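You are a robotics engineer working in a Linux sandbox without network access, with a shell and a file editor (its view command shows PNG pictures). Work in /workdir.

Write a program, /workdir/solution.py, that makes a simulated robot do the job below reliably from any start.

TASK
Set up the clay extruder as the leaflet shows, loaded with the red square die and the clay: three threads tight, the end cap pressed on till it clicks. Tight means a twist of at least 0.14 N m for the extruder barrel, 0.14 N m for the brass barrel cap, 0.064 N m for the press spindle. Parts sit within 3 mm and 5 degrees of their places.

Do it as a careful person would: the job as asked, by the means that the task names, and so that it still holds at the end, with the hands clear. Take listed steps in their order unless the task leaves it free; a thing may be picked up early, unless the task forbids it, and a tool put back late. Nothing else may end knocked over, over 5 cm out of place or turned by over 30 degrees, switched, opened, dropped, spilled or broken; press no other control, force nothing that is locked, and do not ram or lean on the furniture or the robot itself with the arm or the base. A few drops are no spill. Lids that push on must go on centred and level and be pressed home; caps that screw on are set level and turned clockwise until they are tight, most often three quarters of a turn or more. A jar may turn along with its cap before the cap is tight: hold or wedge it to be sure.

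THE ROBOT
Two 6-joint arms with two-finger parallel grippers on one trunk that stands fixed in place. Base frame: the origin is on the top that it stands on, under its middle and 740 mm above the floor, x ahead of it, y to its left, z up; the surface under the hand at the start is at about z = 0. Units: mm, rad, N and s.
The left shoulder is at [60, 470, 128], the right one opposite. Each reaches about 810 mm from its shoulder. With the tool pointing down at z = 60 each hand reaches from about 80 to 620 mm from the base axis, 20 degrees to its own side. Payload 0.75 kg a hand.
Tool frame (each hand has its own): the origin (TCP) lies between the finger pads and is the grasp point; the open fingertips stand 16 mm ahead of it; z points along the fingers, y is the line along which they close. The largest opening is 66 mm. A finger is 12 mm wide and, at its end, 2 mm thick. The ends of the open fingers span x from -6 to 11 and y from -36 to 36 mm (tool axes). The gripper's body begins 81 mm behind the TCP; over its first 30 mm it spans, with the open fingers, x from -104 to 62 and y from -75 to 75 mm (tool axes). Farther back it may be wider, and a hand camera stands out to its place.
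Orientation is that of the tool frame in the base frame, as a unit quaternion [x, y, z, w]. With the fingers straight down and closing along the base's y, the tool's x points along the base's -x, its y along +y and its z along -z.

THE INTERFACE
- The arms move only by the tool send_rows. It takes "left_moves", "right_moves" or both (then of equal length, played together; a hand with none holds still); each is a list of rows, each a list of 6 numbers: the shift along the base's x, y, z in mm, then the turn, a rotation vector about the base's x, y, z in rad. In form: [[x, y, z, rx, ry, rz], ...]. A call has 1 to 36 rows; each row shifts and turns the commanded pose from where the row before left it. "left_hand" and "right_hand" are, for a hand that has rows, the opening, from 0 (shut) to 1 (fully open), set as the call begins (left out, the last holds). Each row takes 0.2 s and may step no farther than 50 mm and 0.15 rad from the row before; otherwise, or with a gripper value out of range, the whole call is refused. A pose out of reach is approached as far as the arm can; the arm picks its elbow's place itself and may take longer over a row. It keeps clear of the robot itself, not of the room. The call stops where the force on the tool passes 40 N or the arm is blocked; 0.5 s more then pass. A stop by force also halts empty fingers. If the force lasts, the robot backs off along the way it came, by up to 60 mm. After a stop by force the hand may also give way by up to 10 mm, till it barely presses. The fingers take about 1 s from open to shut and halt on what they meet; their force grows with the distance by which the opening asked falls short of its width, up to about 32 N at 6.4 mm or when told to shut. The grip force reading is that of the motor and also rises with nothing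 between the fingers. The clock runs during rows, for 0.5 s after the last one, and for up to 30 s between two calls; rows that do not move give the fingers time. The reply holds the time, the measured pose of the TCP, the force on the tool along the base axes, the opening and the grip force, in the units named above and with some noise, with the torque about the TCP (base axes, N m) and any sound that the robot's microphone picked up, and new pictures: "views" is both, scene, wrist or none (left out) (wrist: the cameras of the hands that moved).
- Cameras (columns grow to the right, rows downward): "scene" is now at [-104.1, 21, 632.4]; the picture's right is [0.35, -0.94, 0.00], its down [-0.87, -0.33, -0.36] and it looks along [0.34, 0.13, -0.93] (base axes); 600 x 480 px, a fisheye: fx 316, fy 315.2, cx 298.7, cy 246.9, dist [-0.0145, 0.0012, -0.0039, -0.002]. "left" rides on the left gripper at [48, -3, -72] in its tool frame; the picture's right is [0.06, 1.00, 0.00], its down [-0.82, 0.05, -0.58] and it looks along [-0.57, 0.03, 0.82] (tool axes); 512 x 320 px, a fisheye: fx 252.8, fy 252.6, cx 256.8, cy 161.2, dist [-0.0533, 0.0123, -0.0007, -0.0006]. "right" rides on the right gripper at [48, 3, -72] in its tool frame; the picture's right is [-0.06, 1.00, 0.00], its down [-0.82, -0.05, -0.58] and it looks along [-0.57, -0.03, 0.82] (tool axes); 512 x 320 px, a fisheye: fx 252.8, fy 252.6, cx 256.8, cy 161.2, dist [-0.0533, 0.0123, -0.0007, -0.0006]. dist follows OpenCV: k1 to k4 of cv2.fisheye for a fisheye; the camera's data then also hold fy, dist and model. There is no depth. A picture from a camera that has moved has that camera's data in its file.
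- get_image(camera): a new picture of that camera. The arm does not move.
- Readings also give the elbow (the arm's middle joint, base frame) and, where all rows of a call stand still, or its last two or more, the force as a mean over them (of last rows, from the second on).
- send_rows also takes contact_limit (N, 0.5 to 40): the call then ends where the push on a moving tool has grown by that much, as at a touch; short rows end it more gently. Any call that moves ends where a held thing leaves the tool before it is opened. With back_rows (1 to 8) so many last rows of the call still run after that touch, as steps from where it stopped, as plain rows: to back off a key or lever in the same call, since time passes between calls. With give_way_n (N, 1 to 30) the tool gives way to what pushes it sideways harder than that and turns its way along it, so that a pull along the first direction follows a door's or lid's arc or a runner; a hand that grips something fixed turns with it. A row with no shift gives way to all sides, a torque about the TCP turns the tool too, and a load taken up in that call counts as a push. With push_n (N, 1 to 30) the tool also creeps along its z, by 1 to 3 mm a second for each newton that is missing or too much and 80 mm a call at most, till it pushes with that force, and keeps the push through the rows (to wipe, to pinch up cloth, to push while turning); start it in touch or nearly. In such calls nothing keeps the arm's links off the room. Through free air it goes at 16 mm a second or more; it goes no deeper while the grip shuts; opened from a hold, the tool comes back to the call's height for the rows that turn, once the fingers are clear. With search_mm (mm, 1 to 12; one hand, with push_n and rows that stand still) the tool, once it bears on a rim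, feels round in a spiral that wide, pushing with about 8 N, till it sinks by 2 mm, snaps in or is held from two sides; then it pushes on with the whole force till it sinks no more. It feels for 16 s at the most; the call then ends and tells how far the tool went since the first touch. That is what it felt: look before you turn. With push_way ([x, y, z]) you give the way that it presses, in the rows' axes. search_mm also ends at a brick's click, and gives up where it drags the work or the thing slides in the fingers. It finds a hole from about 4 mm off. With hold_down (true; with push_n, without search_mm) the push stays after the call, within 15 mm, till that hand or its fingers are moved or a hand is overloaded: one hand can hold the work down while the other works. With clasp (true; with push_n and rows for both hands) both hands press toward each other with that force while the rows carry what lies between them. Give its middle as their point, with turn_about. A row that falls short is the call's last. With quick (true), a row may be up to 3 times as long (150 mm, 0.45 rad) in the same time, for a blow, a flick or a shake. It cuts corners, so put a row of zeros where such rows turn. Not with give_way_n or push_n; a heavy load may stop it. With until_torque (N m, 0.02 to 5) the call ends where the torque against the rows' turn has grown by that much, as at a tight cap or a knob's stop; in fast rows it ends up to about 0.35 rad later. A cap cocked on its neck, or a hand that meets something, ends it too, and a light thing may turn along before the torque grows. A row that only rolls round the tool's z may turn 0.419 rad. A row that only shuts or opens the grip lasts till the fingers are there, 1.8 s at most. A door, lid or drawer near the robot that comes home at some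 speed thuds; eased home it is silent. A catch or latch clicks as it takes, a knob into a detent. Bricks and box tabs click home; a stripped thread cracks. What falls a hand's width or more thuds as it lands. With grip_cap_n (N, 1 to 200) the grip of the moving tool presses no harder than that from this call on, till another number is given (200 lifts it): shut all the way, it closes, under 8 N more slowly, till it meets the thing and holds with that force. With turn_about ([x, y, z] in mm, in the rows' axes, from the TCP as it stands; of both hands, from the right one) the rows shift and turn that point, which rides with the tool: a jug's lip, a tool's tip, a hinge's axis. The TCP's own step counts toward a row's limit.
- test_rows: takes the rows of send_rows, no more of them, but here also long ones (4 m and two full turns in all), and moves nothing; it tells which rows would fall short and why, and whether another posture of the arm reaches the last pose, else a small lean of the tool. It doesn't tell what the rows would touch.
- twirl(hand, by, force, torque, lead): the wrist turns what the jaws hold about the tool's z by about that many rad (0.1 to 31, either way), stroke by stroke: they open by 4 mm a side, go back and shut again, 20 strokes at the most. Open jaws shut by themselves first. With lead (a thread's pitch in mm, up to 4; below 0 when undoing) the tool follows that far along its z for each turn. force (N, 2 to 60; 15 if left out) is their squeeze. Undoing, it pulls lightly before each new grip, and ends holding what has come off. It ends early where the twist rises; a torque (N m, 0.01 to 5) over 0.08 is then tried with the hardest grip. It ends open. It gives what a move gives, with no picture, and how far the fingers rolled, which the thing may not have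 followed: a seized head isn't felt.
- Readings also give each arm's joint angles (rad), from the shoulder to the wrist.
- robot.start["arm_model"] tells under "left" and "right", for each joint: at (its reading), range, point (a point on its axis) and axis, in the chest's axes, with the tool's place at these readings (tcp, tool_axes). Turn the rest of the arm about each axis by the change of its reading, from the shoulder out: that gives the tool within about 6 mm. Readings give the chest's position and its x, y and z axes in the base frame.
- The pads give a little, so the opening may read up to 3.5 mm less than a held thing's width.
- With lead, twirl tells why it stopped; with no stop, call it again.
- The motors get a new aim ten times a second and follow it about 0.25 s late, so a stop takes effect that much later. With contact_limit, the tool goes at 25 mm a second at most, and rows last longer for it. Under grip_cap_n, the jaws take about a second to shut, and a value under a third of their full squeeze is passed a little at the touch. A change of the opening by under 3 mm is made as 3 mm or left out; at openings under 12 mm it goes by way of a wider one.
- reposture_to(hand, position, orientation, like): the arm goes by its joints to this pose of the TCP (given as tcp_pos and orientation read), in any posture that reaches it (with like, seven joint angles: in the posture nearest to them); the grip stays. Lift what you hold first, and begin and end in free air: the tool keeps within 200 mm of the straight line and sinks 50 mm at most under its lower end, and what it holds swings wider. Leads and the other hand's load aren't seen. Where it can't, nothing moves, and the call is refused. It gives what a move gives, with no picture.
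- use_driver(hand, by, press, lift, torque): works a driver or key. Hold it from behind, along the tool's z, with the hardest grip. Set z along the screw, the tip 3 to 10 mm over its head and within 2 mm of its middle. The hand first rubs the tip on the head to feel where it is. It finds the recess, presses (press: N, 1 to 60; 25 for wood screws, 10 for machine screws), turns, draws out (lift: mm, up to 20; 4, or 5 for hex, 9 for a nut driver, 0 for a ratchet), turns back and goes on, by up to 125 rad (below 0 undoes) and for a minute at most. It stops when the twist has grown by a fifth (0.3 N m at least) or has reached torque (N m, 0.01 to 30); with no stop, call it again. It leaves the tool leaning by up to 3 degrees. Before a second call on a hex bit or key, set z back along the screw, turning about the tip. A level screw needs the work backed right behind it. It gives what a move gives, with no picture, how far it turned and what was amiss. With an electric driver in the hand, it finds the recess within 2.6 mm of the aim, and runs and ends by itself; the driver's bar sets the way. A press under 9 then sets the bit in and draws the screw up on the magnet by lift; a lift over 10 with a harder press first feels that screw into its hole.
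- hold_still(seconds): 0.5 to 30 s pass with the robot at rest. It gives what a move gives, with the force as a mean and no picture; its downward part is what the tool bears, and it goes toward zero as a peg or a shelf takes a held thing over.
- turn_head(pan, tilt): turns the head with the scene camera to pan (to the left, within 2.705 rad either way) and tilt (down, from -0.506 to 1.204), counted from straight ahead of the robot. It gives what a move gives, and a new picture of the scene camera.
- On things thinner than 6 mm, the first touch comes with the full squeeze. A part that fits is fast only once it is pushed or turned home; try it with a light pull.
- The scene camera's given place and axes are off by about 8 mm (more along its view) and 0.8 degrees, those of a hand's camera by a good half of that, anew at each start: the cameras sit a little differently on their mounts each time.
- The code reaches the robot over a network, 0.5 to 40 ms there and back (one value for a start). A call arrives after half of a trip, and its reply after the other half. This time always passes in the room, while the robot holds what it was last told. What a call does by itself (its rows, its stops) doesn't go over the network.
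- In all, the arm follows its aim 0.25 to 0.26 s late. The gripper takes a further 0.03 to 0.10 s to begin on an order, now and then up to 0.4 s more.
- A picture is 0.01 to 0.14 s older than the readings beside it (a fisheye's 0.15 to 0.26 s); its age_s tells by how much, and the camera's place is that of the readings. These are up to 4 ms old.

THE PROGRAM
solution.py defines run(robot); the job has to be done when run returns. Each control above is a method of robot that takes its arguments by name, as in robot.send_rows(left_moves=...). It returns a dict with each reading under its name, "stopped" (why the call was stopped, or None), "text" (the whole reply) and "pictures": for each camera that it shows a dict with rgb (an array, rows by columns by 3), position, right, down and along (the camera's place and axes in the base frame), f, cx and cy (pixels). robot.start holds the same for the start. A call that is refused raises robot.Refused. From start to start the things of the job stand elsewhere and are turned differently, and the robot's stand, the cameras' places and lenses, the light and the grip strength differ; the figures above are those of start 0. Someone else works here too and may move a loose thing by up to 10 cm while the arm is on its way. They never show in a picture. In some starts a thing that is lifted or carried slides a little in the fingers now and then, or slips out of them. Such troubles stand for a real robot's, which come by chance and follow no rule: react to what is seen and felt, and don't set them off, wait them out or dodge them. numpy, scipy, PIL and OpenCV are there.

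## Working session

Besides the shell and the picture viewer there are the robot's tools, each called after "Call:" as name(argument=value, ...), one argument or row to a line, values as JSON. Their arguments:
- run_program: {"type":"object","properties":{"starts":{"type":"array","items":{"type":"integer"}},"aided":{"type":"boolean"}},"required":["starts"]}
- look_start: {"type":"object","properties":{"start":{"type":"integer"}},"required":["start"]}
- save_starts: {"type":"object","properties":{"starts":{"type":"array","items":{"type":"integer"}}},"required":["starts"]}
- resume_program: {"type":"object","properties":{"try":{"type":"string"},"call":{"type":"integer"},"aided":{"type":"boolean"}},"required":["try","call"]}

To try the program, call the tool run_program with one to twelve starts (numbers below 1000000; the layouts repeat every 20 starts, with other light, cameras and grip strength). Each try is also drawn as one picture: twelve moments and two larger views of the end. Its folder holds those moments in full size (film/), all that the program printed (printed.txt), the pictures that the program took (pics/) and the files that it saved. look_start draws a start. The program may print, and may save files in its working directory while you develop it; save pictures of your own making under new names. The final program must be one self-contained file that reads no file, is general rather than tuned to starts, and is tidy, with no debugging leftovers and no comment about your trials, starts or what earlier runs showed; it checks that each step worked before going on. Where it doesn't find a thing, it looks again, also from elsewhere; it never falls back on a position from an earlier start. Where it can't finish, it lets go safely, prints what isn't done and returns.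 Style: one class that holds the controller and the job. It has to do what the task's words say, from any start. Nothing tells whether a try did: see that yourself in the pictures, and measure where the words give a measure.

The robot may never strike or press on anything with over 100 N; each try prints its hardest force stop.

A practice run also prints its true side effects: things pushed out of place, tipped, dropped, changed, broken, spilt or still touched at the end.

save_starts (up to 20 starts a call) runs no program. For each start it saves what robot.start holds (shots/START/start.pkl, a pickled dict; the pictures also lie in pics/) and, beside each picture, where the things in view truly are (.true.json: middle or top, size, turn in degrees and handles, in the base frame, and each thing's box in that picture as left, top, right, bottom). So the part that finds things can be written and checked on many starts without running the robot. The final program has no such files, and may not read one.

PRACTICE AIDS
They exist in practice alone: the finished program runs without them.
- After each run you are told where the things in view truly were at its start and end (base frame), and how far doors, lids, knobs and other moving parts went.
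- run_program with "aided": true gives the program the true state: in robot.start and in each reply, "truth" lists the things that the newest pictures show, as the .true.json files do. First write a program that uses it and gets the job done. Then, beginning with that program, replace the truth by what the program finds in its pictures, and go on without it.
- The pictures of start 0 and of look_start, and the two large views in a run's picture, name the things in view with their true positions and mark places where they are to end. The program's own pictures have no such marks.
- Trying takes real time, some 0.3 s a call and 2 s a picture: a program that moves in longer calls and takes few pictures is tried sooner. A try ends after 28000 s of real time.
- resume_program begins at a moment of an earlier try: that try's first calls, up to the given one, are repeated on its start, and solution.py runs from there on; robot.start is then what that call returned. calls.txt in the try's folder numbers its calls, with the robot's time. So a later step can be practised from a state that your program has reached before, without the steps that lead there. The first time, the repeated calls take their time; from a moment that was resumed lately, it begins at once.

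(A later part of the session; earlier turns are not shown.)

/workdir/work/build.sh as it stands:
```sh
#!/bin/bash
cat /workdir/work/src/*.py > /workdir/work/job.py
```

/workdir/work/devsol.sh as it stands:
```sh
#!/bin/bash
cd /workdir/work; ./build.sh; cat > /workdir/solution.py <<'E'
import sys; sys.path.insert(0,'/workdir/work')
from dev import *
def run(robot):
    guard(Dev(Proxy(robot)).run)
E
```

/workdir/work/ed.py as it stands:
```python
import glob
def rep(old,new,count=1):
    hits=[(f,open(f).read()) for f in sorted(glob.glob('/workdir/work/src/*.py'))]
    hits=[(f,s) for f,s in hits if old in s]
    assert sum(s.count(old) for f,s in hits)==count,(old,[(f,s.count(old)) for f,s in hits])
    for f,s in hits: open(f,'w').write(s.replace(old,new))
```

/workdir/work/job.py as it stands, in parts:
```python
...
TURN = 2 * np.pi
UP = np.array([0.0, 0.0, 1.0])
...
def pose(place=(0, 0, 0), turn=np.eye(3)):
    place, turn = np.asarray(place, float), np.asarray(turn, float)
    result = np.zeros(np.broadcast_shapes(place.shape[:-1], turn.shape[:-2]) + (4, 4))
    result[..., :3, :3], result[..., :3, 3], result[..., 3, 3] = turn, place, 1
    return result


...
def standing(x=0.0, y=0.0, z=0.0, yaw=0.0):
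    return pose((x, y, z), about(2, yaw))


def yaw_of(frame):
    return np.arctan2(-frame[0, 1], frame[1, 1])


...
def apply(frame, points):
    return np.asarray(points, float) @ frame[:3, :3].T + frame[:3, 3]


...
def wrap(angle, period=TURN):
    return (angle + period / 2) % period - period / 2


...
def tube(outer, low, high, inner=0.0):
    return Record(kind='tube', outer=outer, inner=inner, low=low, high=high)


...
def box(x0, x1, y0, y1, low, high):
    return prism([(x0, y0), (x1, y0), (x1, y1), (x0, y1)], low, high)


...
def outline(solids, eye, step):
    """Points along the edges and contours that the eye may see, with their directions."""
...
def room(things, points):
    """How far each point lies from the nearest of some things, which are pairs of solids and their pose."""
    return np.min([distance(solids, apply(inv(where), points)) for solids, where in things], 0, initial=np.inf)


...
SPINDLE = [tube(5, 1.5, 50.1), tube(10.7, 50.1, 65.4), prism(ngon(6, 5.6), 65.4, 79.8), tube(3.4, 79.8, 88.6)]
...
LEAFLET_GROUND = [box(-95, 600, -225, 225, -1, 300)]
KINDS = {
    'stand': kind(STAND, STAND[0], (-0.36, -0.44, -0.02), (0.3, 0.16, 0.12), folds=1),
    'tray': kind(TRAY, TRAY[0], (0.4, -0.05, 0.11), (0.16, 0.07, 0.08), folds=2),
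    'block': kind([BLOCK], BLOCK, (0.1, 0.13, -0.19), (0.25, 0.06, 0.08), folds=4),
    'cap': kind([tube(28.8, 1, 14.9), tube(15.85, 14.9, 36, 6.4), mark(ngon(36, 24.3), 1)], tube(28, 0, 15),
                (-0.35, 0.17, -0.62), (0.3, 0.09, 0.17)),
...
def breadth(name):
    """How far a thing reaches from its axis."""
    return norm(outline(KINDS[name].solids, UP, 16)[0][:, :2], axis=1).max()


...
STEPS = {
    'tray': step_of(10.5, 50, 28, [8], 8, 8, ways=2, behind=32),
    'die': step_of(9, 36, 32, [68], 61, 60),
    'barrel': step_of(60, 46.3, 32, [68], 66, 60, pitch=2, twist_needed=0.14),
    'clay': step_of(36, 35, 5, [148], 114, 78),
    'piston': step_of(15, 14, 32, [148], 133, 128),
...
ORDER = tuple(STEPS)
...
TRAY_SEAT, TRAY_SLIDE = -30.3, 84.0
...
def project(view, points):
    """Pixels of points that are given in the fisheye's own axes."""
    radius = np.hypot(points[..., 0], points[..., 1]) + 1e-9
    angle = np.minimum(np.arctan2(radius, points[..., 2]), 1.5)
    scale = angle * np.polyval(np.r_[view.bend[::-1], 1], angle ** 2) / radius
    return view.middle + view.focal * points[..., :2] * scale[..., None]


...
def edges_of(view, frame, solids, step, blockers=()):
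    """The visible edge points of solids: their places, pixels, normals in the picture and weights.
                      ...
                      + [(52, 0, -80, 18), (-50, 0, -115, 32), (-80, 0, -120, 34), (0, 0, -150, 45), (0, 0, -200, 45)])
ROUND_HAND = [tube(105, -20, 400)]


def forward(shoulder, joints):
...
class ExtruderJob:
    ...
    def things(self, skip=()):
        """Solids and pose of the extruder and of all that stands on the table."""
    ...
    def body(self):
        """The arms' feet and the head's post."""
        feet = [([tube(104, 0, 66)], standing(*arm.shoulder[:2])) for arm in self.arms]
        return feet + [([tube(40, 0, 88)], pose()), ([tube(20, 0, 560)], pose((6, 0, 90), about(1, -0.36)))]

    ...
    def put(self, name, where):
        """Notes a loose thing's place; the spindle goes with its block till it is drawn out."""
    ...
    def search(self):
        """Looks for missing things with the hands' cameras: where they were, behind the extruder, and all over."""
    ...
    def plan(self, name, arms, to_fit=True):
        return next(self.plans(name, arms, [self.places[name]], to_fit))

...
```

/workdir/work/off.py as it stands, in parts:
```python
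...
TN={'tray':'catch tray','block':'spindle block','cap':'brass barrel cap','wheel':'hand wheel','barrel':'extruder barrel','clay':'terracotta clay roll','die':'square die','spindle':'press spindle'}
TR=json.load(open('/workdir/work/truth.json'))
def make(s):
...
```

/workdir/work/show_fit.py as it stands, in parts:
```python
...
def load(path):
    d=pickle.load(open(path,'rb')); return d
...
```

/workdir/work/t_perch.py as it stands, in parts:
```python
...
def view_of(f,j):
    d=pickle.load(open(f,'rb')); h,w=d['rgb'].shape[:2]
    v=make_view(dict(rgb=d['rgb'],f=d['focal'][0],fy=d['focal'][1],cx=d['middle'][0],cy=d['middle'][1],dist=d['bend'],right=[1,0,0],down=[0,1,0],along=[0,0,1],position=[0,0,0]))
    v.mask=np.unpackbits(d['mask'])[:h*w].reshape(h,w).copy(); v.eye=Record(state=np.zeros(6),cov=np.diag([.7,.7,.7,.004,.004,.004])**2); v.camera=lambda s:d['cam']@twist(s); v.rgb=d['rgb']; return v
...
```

View /workdir/work/a.png

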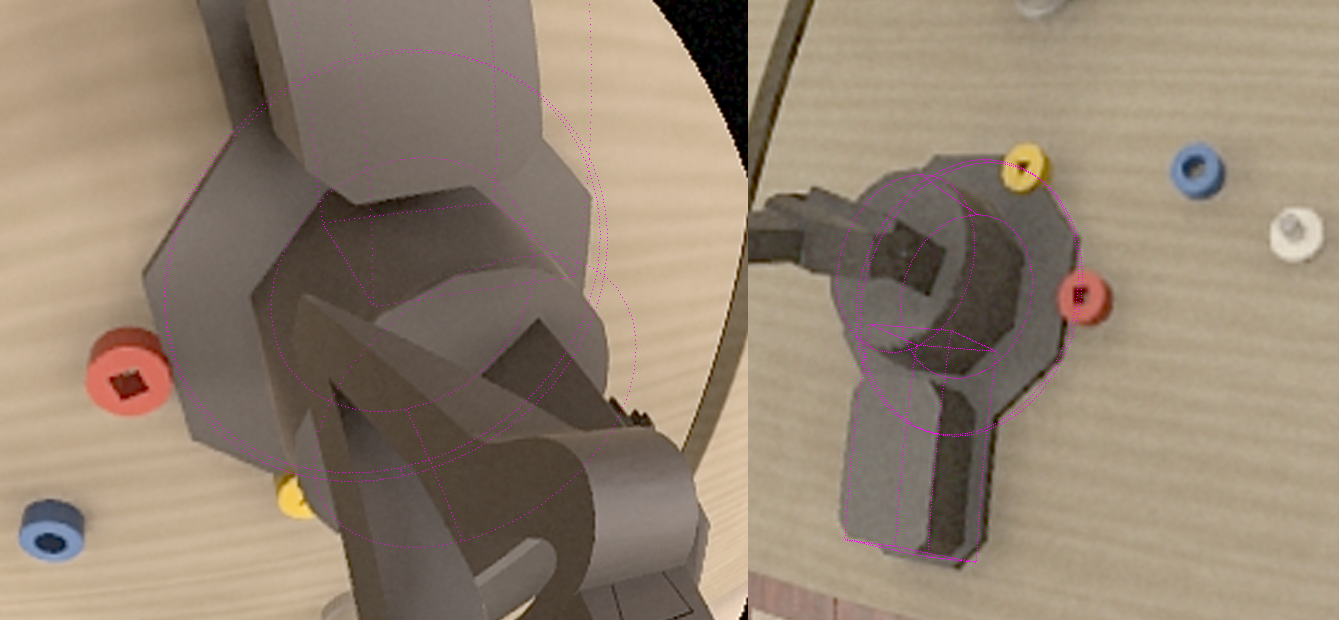

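```bash
cd /workdir/work && export OMP_NUM_THREADS=1 && cat > t_moves.py <<'E'
from off import *
import glob,re
seen=set()
for f in sorted(glob.glob('/workdir/runs/*_start*/log.txt')):
    s=int(f.split('start')[1].split('/')[0]); T=TR[str(s%20)]; txt=open(f).read()
    if 'DROP' in txt: continue
    done=set()
    for m in re.finditer(r'TOOK (end cap|\w+) .*\(\[([-\d.]+), ([-\d.]+), ([-\d.]+)\]',txt):
        n=m.group(1)
        if n in done or n not in ORDER: continue
        done.add(n); p=np.array([float(m.group(2)),float(m.group(3))]); t=T.get(TN.get(n,n))
        if not t or float(m.group(4))>60: continue
        d=p-t['centre'][:2]
        if norm(d)>15 and (s,n) not in seen:
            seen.add((s,n)); j=make(s%20)
            for o in ORDER[:ORDER.index(n)]: j.places.pop(o,None)
            gap=room(j.things((n,'block') if n=='spindle' else (n,)),np.r_[p,5])-breadth(n)
            print(s,n,p,'moved %.0f'%norm(d),'dir %.0f'%np.degrees(np.arctan2(d[1],d[0])),'gap %.0f'%gap,'shoulder %.0f'%min(norm(p-(60,470)),norm(p-(60,-470))),'post %.0f'%norm(p))
print('near shoulders/post in layouts')
for s in range(20):
    for n in ORDER:
        t=TR[str(s)].get(TN.get(n,n))
        if t:
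            p=np.array(t['centre'][:2]); r=min(norm(p-(60,470)),norm(p-(60,-470)))
            if r<200: print(s,n,p,'shoulder %.0f'%r)
E
python3 t_moves.py
```

```text
0 wheel [ 167. -175.] moved 78 dir -134 gap 39 shoulder 314 post 242
103 tray [105. 201.] moved 87 dir 163 gap 67 shoulder 273 post 227
105 clay [403. 119.] moved 90 dir 46 gap 62 shoulder 491 post 420
107 die [357. 379.] moved 51 dir 153 gap 86 shoulder 311 post 521
103 barrel [448. 366.] moved 42 dir -98 gap 160 shoulder 402 post 578
104 tray [255. 236.] moved 70 dir 115 gap -7 shoulder 305 post 347
110 end cap [156.  40.] moved 62 dir 100 gap 74 shoulder 441 post 161
119 barrel [385. 211.] moved 53 dir 158 gap 87 shoulder 416 post 439
101 piston [488.  65.] moved 85 dir -57 gap 61 shoulder 589 post 492
103 die [320. 256.] moved 84 dir 148 gap 38 shoulder 337 post 410
105 wheel [ 371. -403.] moved 97 dir 4 gap 146 shoulder 318 post 548
115 die [ 311. -114.] moved 81 dir -14 gap 14 shoulder 436 post 331
126 wheel [ 128. -328.] moved 82 dir 148 gap 95 shoulder 157 post 352
130 barrel [361. 149.] moved 64 dir -9 gap 30 shoulder 440 post 391
129 die [219. 496.] moved 80 dir 117 gap 92 shoulder 161 post 542
134 clay [165. 368.] moved 101 dir 40 gap 64 shoulder 146 post 403
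136 cap [ 173. -168.] moved 99 dir 81 gap 23 shoulder 322 post 241
143 barrel [451. 496.] moved 88 dir 92 gap 169 shoulder 392 post 670
143 end cap [ 454. -156.] moved 20 dir 27 gap 67 shoulder 504 post 480
144 clay [371. 291.] moved 88 dir -174 gap 138 shoulder 359 post 472
258 cap [ 282. -247.] moved 81 dir -96 gap 21 shoulder 315 post 375
265 clay [343. 143.] moved 89 dir 89 gap 59 shoulder 432 post 372
273 barrel [361. 395.] moved 65 dir 22 gap 33 shoulder 310 post 535
288 wheel [143. -55.] moved 212 dir 83 gap 30 shoulder 423 post 153
288 tray [216.  81.] moved 154 dir -111 gap -71 shoulder 419 post 231
near shoulders/post in layouts
1 cap [ 147. -333.] shoulder 162
3 cap [ 141. -322.] shoulder 169
4 end cap [ 114. -291.] shoulder 187
6 die [193. 384.] shoulder 158
6 wheel [ 198. -371.] shoulder 170
8 die [112. 350.] shoulder 131
9 clay [114. 295.] shoulder 183
12 end cap [ 191. -328.] shoulder 193
14 clay [ 88. 303.] shoulder 169
17 die [126. 319.] shoulder 165
19 clay [158. 308.] shoulder 189
19 end cap [ 135. -322.] shoulder 166
```

```bash
cd /workdir/work && export OMP_NUM_THREADS=1 OPENBLAS_NUM_THREADS=1 && cat > e26.py <<'E'
from ed import rep
rep("""        feet = [([tube(104, 0, 66)], standing(*arm.shoulder[:2])) for arm in self.arms]
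""","""        feet = [(FOOT, standing(*arm.shoulder[:2])) for arm in self.arms]
""")
rep("""ROUND_HAND = [tube(105, -20, 400)]
""","""ROUND_HAND = [tube(105, -20, 400)]
FOOT = [tube(104, 0, 6), tube(68, 0, 84), box(-195, -60, -45, 45, 0, 64)]
""")
E
python3 e26.py && ./build.sh && cat > t_moved2.py <<'E'
from off import *
rng=np.random.default_rng(int(sys.argv[1])); tot=bad=0
for s in range(int(sys.argv[1]),20,2):
    j=make(s); j.leaflet=standing(900) if j.leaflet is None else j.leaflet
    for n in ORDER:
        sub='block' if n=='spindle' else n; w0=j.places[sub]
        for k in range(20):
            for _ in range(50):
                a=rng.uniform(0,TURN); w=pose(rng.uniform(40,100)*np.array([np.cos(a),np.sin(a),0]))@w0
                pts=apply(w,outline(KINDS[sub].solids,UP,6)[0])
                body=[(FOOT[1:],standing(60,y)) for y in (470,-470)]+j.body()[2:]
                if room(j.things((sub,n))+[(LEAFLET_GROUND,j.leaflet)],pts).min()>8 and room(body,pts).min()>2: break
            else: continue
            j.put(sub,w); tot+=1
            if j.plan(n,j.arms,False).arm is None:
                p=w[:2,3]; bad+=1; print(s,n,p.round(),'rel',(w-j.stand)[:2,3].round(),'shoulder %.0f'%min(norm(p-(60,470)),norm(p-(60,-470))),'post %.0f'%norm(p),'gap %.0f'%room(j.things((sub,n)),pts).min(),flush=True)
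        j.put(sub,w0); j.places.pop(n); j.fitted[n]=standing(TRAY_SEAT*(n=='tray'),0,STEPS[n].seat)
        if n=='spindle': j.spindle_in_block=False
print(bad,tot)
E
(timeout 560 python3 t_moved2.py 0 > m0.txt &  timeout 560 python3 t_moved2.py 1 > m1.txt; wait); cat m0.txt m1.txt
```

```text
4 end cap [  78. -379.] rel [-222. -359.] shoulder 93 post 387 gap 236
4 end cap [  83. -365.] rel [-217. -345.] shoulder 107 post 374 gap 221
2 1800
19 end cap [ 130. -398.] rel [-220. -428.] shoulder 100 post 418 gap 348
19 end cap [ 138. -397.] rel [-212. -427.] shoulder 107 post 421 gap 344
2 1800
```

```bash
cd /workdir/work && ./devsol.sh; python3 - <<'E'
import re
c=open('/workdir/runs/052_start315/calls.txt').read().split('\n'); print(len(c)); 
E
ls /workdir/runs/052_start315/pics | grep png | tail -42 | tr '\n' ' '; grep -l "HEX end cap -11" /workdir/runs/0*/log.txt; grep -h "HEX" /workdir/runs/04[0-9]*/log.txt /workdir/runs/05*/log.txt | awk '{ if ($3=="wheel") w=$4; else print w, $5}' | sort | uniq -c | sort -k2n | tr '\n' ';'; grep -h YAWS /workdir/runs/04[0-9]*/log.txt | sed 's/.*final//' | sort -n | tr '\n' ' '
```

```text
579
312_left.png 313_left.png 325_left.png 329_left.png 333_left.png 343_left.png 346_left.png 348_left.png 350_left.png 361_left.png 418_left.png 422_left.png 426_left.png 436_left.png 438_left.png 440_left.png 442_left.png 448_left.png 526_left.png 528_left.png 531_left.png 533_left.png 535_left.png 540_right.png 544_right.png 550_right.png 552_right.png 554_right.png 556_right.png 571_right.png 576_left.png 580_left.png 587_left.png 589_left.png 592_left.png 595_left.png 609_left.png 611_left.png 613_left.png 615_left.png 621_left.png 629_left.png /workdir/runs/044_start259/log.txt
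      1 -11.0 -11.0;      1 -2.0 -2.0;      4 -1.0 -1.0;     11 0.0 0.0;      1 1.0 0.0;     12 1.0 1.0;      6 2.0 2.0;      1 3.0 3.0;      1 4.0 4.0; -2.5  -1.1  -1.0  -0.8  -0.3  -0.0  0.2  0.2  0.3  0.4  0.5  0.5  0.6  0.7  0.7  0.9  1.0  1.4  2.1  2.1  2.1  2.2  2.3  2.7  3.1  3.2 
```

Call:
run_program(
  starts=[315,328],
  aided=true,
)

```text
start 315: the program ran to its end; ended at 1107 s after 548 calls; force stops 0; side effects: none; picture: runs/053_start315/film.png
truly, at the start (base frame, mm): catch tray middle [378.0, 391.0, 9.0], turned 99.0 degrees; square die middle [232.0, -94.0, 9.0], turned 53.0 degrees; terracotta clay roll middle [268.0, 257.0, 25.0], turned -159.0 degrees; piston middle [382.0, 109.0, 16.0], turned 4.0 degrees; hand wheel middle [253.0, -252.0, 7.0], turned -5.0 degrees; extruder barrel middle [-24.0, 122.0, 44.0], turned -60.0 degrees; brass barrel cap middle [278.0, 150.0, 18.0], turned -42.0 degrees; press spindle middle [372.0, -97.0, 51.0], turned -87.0 degrees; end cap middle [146.0, -39.0, 8.0], turned 58.0 degrees; triangle die middle [200.0, 370.0, 9.0], turned -90.0 degrees; round die middle [200.0, 230.0, 9.0], turned -90.0 degrees; leaflet middle [560.0, 61.0, 133.0], turned -91.0 degrees; spindle block middle [372.0, -97.0, 16.0], turned -87.0 degrees; celadon glaze jar middle [660.0, 530.0, 43.0], turned -110.0 degrees
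truly, at the end (base frame, mm): catch tray middle [270.0, 29.0, 17.0], turned 90.0 degrees; hand wheel middle [300.0, 30.0, 235.0], turned -43.0 degrees; extruder barrel middle [300.0, 30.0, 104.0], turned -15.0 degrees; brass barrel cap middle [300.0, 30.0, 157.0], turned 18.0 degrees; press spindle middle [300.0, 30.0, 207.0], turned -45.0 degrees; end cap middle [300.0, 30.0, 250.0], turned 75.0 degrees; triangle die middle [200.0, 370.0, 9.0], turned -90.0 degrees; round die middle [200.0, 230.0, 9.0], turned -90.0 degrees; spindle block middle [372.0, -97.0, 16.0], turned -87.0 degrees; celadon glaze jar middle [660.0, 530.0, 43.0], turned -110.0 degrees; leaflet middle [560.0, 61.0, 133.0], turned -91.0 degrees
The extruder is set up.

start 328: the program ran to its end; ended at 1082 s after 558 calls; force stops 0; side effects: none; picture: runs/053_start328/film.png
truly, at the start (base frame, mm): catch tray middle [271.0, 225.0, 9.0], turned -16.0 degrees; square die middle [112.0, 350.0, 9.0], turned -125.0 degrees; terracotta clay roll middle [34.0, 114.0, 25.0], turned -25.0 degrees; piston middle [107.0, 203.0, 16.0], turned -167.0 degrees; hand wheel middle [117.0, -265.0, 7.0], turned 73.0 degrees; extruder barrel middle [308.0, 449.0, 44.0], turned -176.0 degrees; brass barrel cap middle [347.0, -136.0, 18.0], turned 127.0 degrees; press spindle middle [231.0, -104.0, 51.0], turned -90.0 degrees; end cap middle [51.0, -104.0, 8.0], turned -13.0 degrees; spindle block middle [231.0, -104.0, 16.0], turned -90.0 degrees; leaflet middle [526.0, 94.0, 133.0], turned -86.0 degrees; round die middle [150.0, 280.0, 9.0], turned -90.0 degrees; triangle die middle [150.0, 420.0, 9.0], turned -90.0 degrees
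truly, at the end (base frame, mm): catch tray middle [220.0, 80.0, 17.0], turned 90.0 degrees; hand wheel middle [250.0, 80.0, 235.0], turned -20.0 degrees; extruder barrel middle [250.0, 80.0, 104.0], turned -166.0 degrees; brass barrel cap middle [250.0, 80.0, 157.0], turned -173.0 degrees; press spindle middle [250.0, 80.0, 207.0], turned -23.0 degrees; end cap middle [250.0, 80.0, 250.0], turned 11.0 degrees; triangle die middle [150.0, 420.0, 9.0], turned -90.0 degrees; round die middle [150.0, 280.0, 9.0], turned -90.0 degrees; spindle block middle [231.0, -106.0, 16.0], turned -90.0 degrees; celadon glaze jar middle [610.0, 580.0, 43.0], turned -110.0 degrees; leaflet middle [526.0, 94.0, 133.0], turned -86.0 degrees
The extruder is set up.
```

```bash
cd /workdir/work; for s in 315 328; do echo == $s; grep  "SETBACK\|TOOK die\|INSPECT wheel\|INSPECT spindle\|HEX\|YAWS\|SLID" /workdir/runs/053_start$s/log.txt | cut -c1-250; done; grep -h "YAWS" /workdir/runs/04[0-9]*/log.txt | cut -c1-100; grep "YAWS\|HEX\|INSPECT wheel\|LOWER wheel\|SETBACK" /workdir/runs/044_start259/log.txt | cut -c1-200
```

```text
== 315
[80] SETBACK  the die is not where it was < advance advance pick take take examine
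[101] TOOK die right fit at [ 241.5 -173.1   -0. ] tilt 0.13 yaw -35 F[ 0.1 -0.3  4.3] T[-0.08, 0.22, 0.03] open 33.8 grip 25.3 ([249.0, -171.0, 9.0], 55.0, 0, [0.0, 18.0])
[465] YAWS [-0.9  4.4  3.5  2.2  2.3] final 2.3
[465] INSPECT spindle [-0.2 -0.3 -0.2] [-0.6 -0.2  2.1] truth ([300.0, 30.0, 207.0], -45.0, 0, [162.0, 251.0]) stand [291.4  30. ]
[499] INSPECT wheel [-0.4  0.2  0.2] [ 0.4 -0.1 -0.9] truth ([300.0, 30.0, 235.0], -43.0, 0, [228.0, 242.0]) stand [291.4  30. ]
[499] HEX wheel 2.0 -43.0 -45.0 believed [47]
[521] SLID end cap [-0.1  0.6 -0.2] [ 2.7  0.4 -0.2] ([300.0, 30.0, 265.0], 74.0, 1, [257.0, 273.0])
[543] HEX end cap 2.0 -43.0 -45.0 believed [-44, 47]
== 328
[112] TOOK die left fit at [114.9 342.   -0. ] tilt 0.45 yaw -36 F[ 0.2 -0.5  2.4] T[-0.02, -0.01, 0.01] open 34.8 grip 33.0 ([112.0, 350.0, 9.0], -125.0, 0, [0.0, 18.0])
[385] SLID spindle [ 1.2 -0.9  1.3] [-0.8 -1.1 -0.3] ([231.0, -107.0, 95.0], -90.0, 1, [50.0, 140.0])
[478] YAWS [ 2.9  2.4 -1.4  4.8  1.4] final 2.4
[478] INSPECT spindle [ 0.1 -0.2  0.2] [-0.4  0.4 -0.2] truth ([250.0, 80.0, 207.0], -23.0, 0, [162.0, 251.0]) stand [251.9  69.8]
[510] INSPECT wheel [0.1 0.3 1.1] [0.9 0.8 1.1] truth ([250.0, 80.0, 235.0], -20.0, 0, [228.0, 242.0]) stand [251.9  69.8]
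[510] HEX wheel 3.0 -20.0 -23.0 believed [69]
[553] HEX end cap 3.0 -20.0 -23.0 believed [-19, 69]
[497] YAWS [-3.9  3.9  4.6  0.1  2.3] final 2.3
[429] YAWS [3.2 3.5 6.9 2.7 2.1] final 3.2
[476] YAWS [-1.1 -1.9 -1.1  4.5  3. ] final -1.1
[492] YAWS [-1.4 -0.  -5.3  4.8  0.2] final -0.0
[532] YAWS [ 0.2 -2.1  2.3 -2.2  2.3] final 0.2
[482] YAWS [ 2.6  2.6 -2.4 -0.2  0.5] final 0.5
[494] YAWS [-3.5 -0.3  1.2  0.9  0.6] final 0.6
[595] YAWS [-0.4 -1.4  2.9  0.3  0.3] final 0.3
[496] YAWS [-0.1  3.1  3.7  7.2 -3.6] final 3.1
[476] YAWS [ 3.9  0.9  1.1 -2.4  0.7] final 0.9
[587] YAWS [-2.1  0.5  3.4 -0.6  6.8] final 0.5
[531] YAWS [3.8 1.5 1.1 2.8 2.1] final 2.1
[589] YAWS [ 6.5 14.1  2.1  0.4 -1. ] final 2.1
[455] YAWS [ 1.4  3.1 -2.   6.6  0.2] final 1.4
[627] YAWS [-4.7 -2.5  1.4  0.4 -4.4] final -2.5
[507] YAWS [-13.2   1.    5.9  -1.    3.7] final 1.0
[474] YAWS [ 3.4 -0.2  7.5  2.2  1.8] final 2.2
[497] YAWS [-0.3 -1.6  0.9 -0.1 -3.2] final -0.3
[461] YAWS [2.7 2.1 2.3 6.9 3.9] final 2.7
[495] YAWS [ 0.5 -0.7  5.  -9.4  0.2] final 0.2
[871] YAWS [-0.7  2.1  2.8  8.9 -0.6] final 2.1
[943] YAWS [-1.3 -0.8 -2.8 -0.4  0.2] final -0.8
[870] YAWS [ 0.7 -2.7  1.9  2.2 -0.1] final 0.7
[844] YAWS [ 0.7 -0.5 -2.4  1.9  1.6] final 0.7
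[709] YAWS [ 0.4  0.6  0.4 -1.   3.7] final 0.4
[804] YAWS [ 0.  -2.2 -1.6 -1.   2.9] final -1.0
[168] SETBACK  the barrel has slipped out of the fingers < advance advance deliver bring carry hover travel glide follow follow send
[595] YAWS [-0.4 -1.4  2.9  0.3  0.3] final 0.3
[633] LOWER wheel True 12 [ -0.7  -0.5 230.1] lean 0 F[-5.  -7.3  6.4] T[-0.12, 0.11, -0.01] open 56.7 grip 23.8 ([350.0, 31.0, 235.0], 143.0, 1, [228.0, 243.0])
[638] INSPECT wheel [ 0.2 -0.3  0.3] [ -0.5   0.1 -11.6] truth ([350.0, 30.0, 235.0], 144.0, 0, [228.0, 242.0]) stand [362.6  30. ]
[638] HEX wheel -11.0 144.0 -85.0 believed [65]
[679] HEX end cap -11.0 144.0 -85.0 believed [144, 65]
```

```bash
cd /workdir/work && cat t_hex.py; sed -n 30,150p src/30_vision.py; grep -n "turn_head" /workdir/runs/052_start328/calls.txt | head -3
```

```text
from show_fit import *
from t_perch import view_of
import glob,re,ast
np.set_printoptions(precision=1,suppress=True,linewidth=200)
def samples():
    out=[]
    for f in sorted(glob.glob('/workdir/runs/0[34]*_start*/log.txt')):
        R=f[:-7]
        for l in open(f):
            m=re.search(r'^\[(\d+)\] (INSPECT|LOWER) spindle .*(\(\[.*\]\))',l)
            if not m: continue
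            t=ast.literal_eval(m[3]); fs=sorted(glob.glob(R+f'f{int(m[1]):04d}_*.pkl'))
            fs=[p for p in fs if load(p)['name']=='spindle']
            if fs and t[2]<5 and t[0][2]>150: out.append((m[2],fs[-1] if m[2]=='INSPECT' else fs[0],t[1]))
    return out
def err(d,frame,truth): return (np.degrees(yaw_of(d['cam']@frame))-truth-30+30)%60-30
if __name__=='__main__':
    S=samples(); pickle.dump(S,open('hex.pkl','wb')); tiles=[]
    for k,p,t in S:
        d=load(p); v=view_of(p,None); r=Record(frame=d['frame'],pose=d['frame'])
        w=ExtruderJob.turned_right(v,KINDS['spindle'],r)
        print(k,p[14:],'dist %.0f'%norm(apply(d['frame'],72*UP)),'fit %.0f'%err(d,d['frame'],t),'turned %.0f'%err(d,w,t))
def silhouette(view, frame, solids):
    """The pixels that the solids cover; frame is their pose in the camera's axes."""
    image = np.zeros_like(view.mask)
    for solid in solids:
        points = apply(frame, outline([solid], inv(frame)[:3, 3], 4)[0])
        if (points[:, 2] > 0).sum() > 2:
            pixels = project(view, points[points[:, 2] > 0])
            cv2.fillConvexPoly(image, cv2.convexHull(pixels.round().astype(np.int32)), 1)
    return image


def grown(image, pixels):
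    return cv2.dilate(image, cv2.getStructuringElement(cv2.MORPH_ELLIPSE, (2 * pixels + 1,) * 2))


def changed(before, after):
    """The pixels near which a picture shows something that an earlier one from about the same place did not."""
    near = np.ones((5, 5), np.uint8)
    beyond = after - np.clip(after, cv2.erode(before, near), cv2.dilate(before, near))
    return grown((cv2.GaussianBlur(norm(beyond, axis=2), (0, 0), 1.5) > 0.03).astype(np.uint8), 4)


def table_tones(view):
    """What the bare table would look like at each pixel, with its light and shade."""
    if view.table is None:
        pixels = project(view, apply(inv(view.camera(view.eye.state)), TABLE_POINTS))[None]
        usual = np.median(read_at(view.tones, pixels)[read_at(view.mask, pixels, 1) == 0], 0)
        apart = view.tones - usual
        bare = ((norm(apart[..., 1:], axis=2) < 0.05) & (view.mask == 0)).astype(np.float32)
        shade, weight = (cv2.GaussianBlur(image, (0, 0), 25) for image in (bare * apart[..., 0], bare))
        view.table = usual + (shade / (weight + 0.02))[..., None] * (1, 0, 0)
    return view.table


def likeness(view, thing):
    """How well each pixel has the thing's colour, from 0 to 1."""
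    apart = (((view.tones - table_tones(view) - thing.colour) / thing.spread) ** 2).sum(2)
    return ((view.mask == 0) / (1 + (apart / 4.5) ** 3)).astype(np.float32)


def colour_score(view, frame, thing):
    """The share of the thing's colour inside its patch, less that around the thing."""
    like, free = likeness(view, thing), view.mask == 0
    patch = silhouette(view, frame, thing.patch) > 0
    whole = silhouette(view, frame, thing.solids)
    around = (grown(whole, 5) > grown(whole, 1)) & free
    if (patch & free).sum() < max(10, 0.3 * patch.sum()) or not around.any():
        return 0.0
    return like[patch & free].mean() - like[around].mean()


def edges_of(view, frame, solids, step, blockers=()):
    """The visible edge points of solids: their places, pixels, normals in the picture and weights.

    Solids that are given as a pair of arrays are ready points and directions.
    Blockers are pairs of solids and their pose in the camera's axes.
    """
    if isinstance(solids, tuple):
        points, ways = solids
        keep = np.ones(len(points), bool)
    else:
        points, ways = outline(solids, inv(frame)[:3, 3], step)
        keep = ~hidden(solids, points, inv(frame)[:3, 3])
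    for others, where in blockers:
        keep &= ~hidden(others, apply(inv(where) @ frame, points), inv(where)[:3, 3])
    pixels = project(view, apply(frame, points))
    along = (project(view, apply(frame, points + 0.1 * ways)) - pixels) * 10 * step
    length = norm(along, axis=1) + 1e-9
    keep &= read_at(view.mask, pixels[None], 1)[0] == 0
    normals = np.c_[-along[:, 1], along[:, 0]] / length[:, None]
    return points[keep], pixels[keep], normals[keep], np.minimum(length[keep] / 4, 1)


def flow(view, blur):
    """The blurred field of edge directions, as doubled angles."""
    if blur not in view.flows:
        dx, dy = (cv2.Sobel(view.tones, cv2.CV_32F, *order) / 8 for order in ((1, 0), (0, 1)))
        xx, xy, yy = (dx * dx).sum(2), (dx * dy).sum(2), (dy * dy).sum(2)
        strength = np.sqrt(xx + yy) + 1e-6
        gain = (view.mask == 0) / strength / (strength + 0.04)
        view.flows[blur] = cv2.GaussianBlur(np.dstack([(xx - yy) * gain, 2 * xy * gain]), (0, 0), blur)
    return view.flows[blur]


def shift_scores(view, frame, solids, shifts, blur, blockers=()):
    """How well the solids' edges lie on the picture's, for each shift along their own axes."""
    points, _, normals, weights = edges_of(view, frame, solids, 4, blockers)
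    if len(points) < 5:
        return np.zeros(len(shifts))
    doubled = np.c_[normals[:, 0] ** 2 - normals[:, 1] ** 2, 2 * normals.prod(1)] * weights[:, None] / weights.sum()
    return np.concatenate([
        np.einsum('spk,pk->s', read_at(flow(view, blur), project(view, apply(frame, points + some[:, None]))), doubled)
        for some in np.array_split(shifts, 1 + len(shifts) // 500)])


def best_shift(view, solids, place, mean, cov, blur, blockers):
    """Shifts the solids, as far as the covariance allows, onto the picture's edges. Gives the score and the state."""
    frame, moves = place(mean), slopes(place, mean)[:3]
    eye, spread = inv(frame)[:3, 3], moves @ cov @ moves.T
    step = 1.2 * blur * max(norm(eye), 60) / view.focal[0]
    axes = np.linalg.svd(eye[None])[2]
    reaches = 3 * np.sqrt(np.diag(axes @ spread @ axes.T))
    shifts = lattice(span(reaches[0], 2.5 * step), span(reaches[1], step), span(reaches[2], step)) @ axes
    unlikely = np.einsum('si,ij,sj->s', shifts, np.linalg.inv(spread + step ** 2 / 4 * np.eye(3)), shifts)
    shifts, unlikely = shifts[unlikely < 10], unlikely[unlikely < 10]
    scores = shift_scores(view, frame, solids, shifts, blur, blockers) * (1 - 0.015 * unlikely)
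    shift = np.linalg.solve(spread + step ** 2 / 12 * np.eye(3), shifts[scores.argmax()])
    return scores.max(), mean + cov @ moves.T @ shift


def nearest_edges(view, pixels, normals, reach):
    """For each pixel the offset along its normal to the likeliest edge, and that edge's strength."""
    offsets = np.arange(-reach - 1.5, reach + 1.6, 0.5)
    line = pixels[:, None] + offsets[:, None] * normals[:, None]
    aside = 1.5 * np.c_[normals[:, 1], -normals[:, 0]][:, None]
    profile = sum(cv2.remap(view.tones, (line + side * aside).astype(np.float32), None, cv2.INTER_CUBIC,
                            borderMode=cv2.BORDER_REPLICATE) for side in (-1, 0, 1)) / 3
    slope = norm(profile[:, 4:] - profile[:, :-4], axis=2) / 2
    before, here, after, offsets = slope[:, :-2], slope[:, 1:-1], slope[:, 2:], offsets[3:-3]
    merit = ((here >= before) & (here > after) & (read_at(view.mask, line[:, 3:-3], 1) == 0)) * np.minimum(here, 0.08)
    merit = merit * np.exp(-0.5 * (offsets / (0.6 * reach)) ** 2)
9:9 12.3 s turn_head
88:88 165.6 s turn_head
117:117 217.2 s turn_head
```

```bash
cd /workdir/work && export OMP_NUM_THREADS=1 OPENBLAS_NUM_THREADS=1 && grep -n "def view_of" -A12 t_perch.py; cat show_fit.py | head -30; cat > t_hex2.py <<'E'
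from show_fit import *
import glob,re,ast
np.set_printoptions(precision=1,suppress=True,linewidth=200)
def samples():
    out=[]
    for f in sorted(glob.glob('/workdir/runs/0[45]*_start*/log.txt')):
        R=f[:-7]; L=open(f).read().split('\n')
        for i,l in enumerate(L):
            if 'YAWS' not in l: continue
            m=re.search(r'(\(\[.*\]\))',L[i+1]); 
            if not m: continue
            t=ast.literal_eval(m[1]); n=int(l[1:l.index(']')])
            views={}
            for p in sorted(glob.glob(R+'f*.pkl')):
                c=int(p.split('/')[-1][1:5])
                if n-22<=c<=n and load(p)['name']=='spindle': views[c]=p
            if len(views)>=4: out.append((R,list(views.values())[-5:],t[1],l))
    return out
if __name__=='__main__':
    S=samples(); pickle.dump(S,open('hex2.pkl','wb')); print(len(S),[s[0][14:] for s in S])
E
python3 t_hex2.py
```

```text
3:def view_of(f,j):
4-    d=pickle.load(open(f,'rb')); h,w=d['rgb'].shape[:2]
5-    v=make_view(dict(rgb=d['rgb'],f=d['focal'][0],fy=d['focal'][1],cx=d['middle'][0],cy=d['middle'][1],dist=d['bend'],right=[1,0,0],down=[0,1,0],along=[0,0,1],position=[0,0,0]))
6-    v.mask=np.unpackbits(d['mask'])[:h*w].reshape(h,w).copy(); v.eye=Record(state=np.zeros(6),cov=np.diag([.7,.7,.7,.004,.004,.004])**2); v.camera=lambda s:d['cam']@twist(s); v.rgb=d['rgb']; return v
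7-def cases(folder):
8-    """identify views of a run: (checkpoint, call, name, truth)"""
9-    out=[]; ck=name=truth=None; tr={}; seen=set()
10-    for l in open(f'/workdir/runs/{folder}/log.txt'):
11-        n=int(l[1:l.index(']')]) if l.startswith('[') else 0
12-        m=re.search(r'(UPSET|EXAM) ([a-z ]+?) [\[(N].*truth (\(.*\))',l)
13-        if m: tr[m[2]]=ast.literal_eval(m[3])
14-        if 'ADVANCE' in l: ck=n; name=re.search(r'ADVANCE (.*) t ',l)[1]; first=True
15-        if ' fit ' in l and 'recognise' in l and n not in seen: seen.add(n); out.append([ck,n,name,tr.get(name)])
import sys,pickle,numpy as np,cv2
sys.path.insert(0,'/workdir/work')
import job
from job import *
def load(path):
    d=pickle.load(open(path,'rb')); return d
def tile(path,half=70,scale=4,both=True):
    d=load(path); v=Record(focal=d['focal'],middle=d['middle'],bend=d['bend'],mask=np.unpackbits(d['mask'])[:320*512].reshape(320,512))
    pts=np.vstack([outline(d['solids'],inv(d['frame'])[:3,3],1.0)[0]])
    px=project(v,apply(d['frame'],pts)); c=px.mean(0).astype(int)
    x0,y0=np.clip(c-half,0,(512-2*half,320-2*half))
    im=(255*(d['rgb'][:,:,::-1]/255.)**.75).astype(np.uint8)[y0:y0+2*half,x0:x0+2*half]
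    im=cv2.resize(im,None,fx=scale,fy=scale,interpolation=cv2.INTER_CUBIC); o=im.copy()
    for u,w in (px-(x0,y0)+.5)*scale:
        if 0<=u<o.shape[1] and 0<=w<o.shape[0]: o[int(w),int(u)]=(255,255,0)
    cv2.putText(o,f"{path[-12:]} {d['name']} {d['found']:.2f}",(5,18),0,.55,(0,255,0),1)
    return np.vstack([im,o]) if both else o
if __name__=='__main__':
    cv2.imwrite('a.png',np.hstack([tile(p,55,4) for p in sys.argv[1:]]))
37 ['044_start252/', '044_start253/', '044_start254/', '044_start255/', '044_start256/', '044_start257/', '044_start258/', '044_start259/', '047_start260/', '047_start262/', '047_start264/', '047_start265/', '047_start267/', '047_start268/', '047_start270/', '047_start272/', '047_start273/', '047_start274/', '047_start275/', '047_start277/', '048_start280/', '048_start281/', '048_start283/', '048_start284/', '048_start286/', '048_start289/', '050_start285/', '050_start287/', '050_start288/', '050_start290/', '050_start292/', '050_start293/', '050_start294/', '050_start295/', '050_start297/', '053_start315/', '053_start328/']
```

```bash
cd /workdir/work && export OMP_NUM_THREADS=1 OPENBLAS_NUM_THREADS=1 && cat > t_hex3.py <<'E'
from show_fit import *
from t_perch import view_of
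S=pickle.load(open('hex2.pkl','rb'))
def true_frame(d,t):
    w=d['cam']@d['frame']; e=wrap(6*(np.radians(t+30)-yaw_of(w)))/6; return d['frame']@standing(yaw=e),-np.degrees(e)
if __name__=='__main__':
    rows=[]
    for k in map(int,sys.argv[1:]):
        R,ps,t,l=S[k]; tiles=[]
        for p in ps:
            d=load(p); v=view_of(p,None); F,e=true_frame(d,t); half=32; sc=4
            c=project(v,apply(F,72*UP)).astype(int); x0,y0=c-half
            im=(255*(d['rgb'][:,:,::-1]/255.)**.75).astype(np.uint8)[y0:y0+2*half,x0:x0+2*half]
            im=cv2.resize(im,None,fx=sc,fy=sc,interpolation=cv2.INTER_CUBIC); o=im.copy()
            for u,w in (edges_of(v,F,SPINDLE,.7)[1]-(x0,y0)+.5)*sc:
                if 0<=u<o.shape[1] and 0<=w<o.shape[0]: o[int(w),int(u)]=(255,0,255)
            cv2.putText(o,'%.1f d%.0f'%(e,norm(apply(F,72*UP))),(5,18),0,.55,(0,255,0),1); tiles.append(np.vstack([im,o]))
        rows.append(np.hstack(tiles))
    cv2.imwrite('a.png',np.vstack(rows))
E
python3 t_hex3.py 35 36
```

```text
(no output)
```

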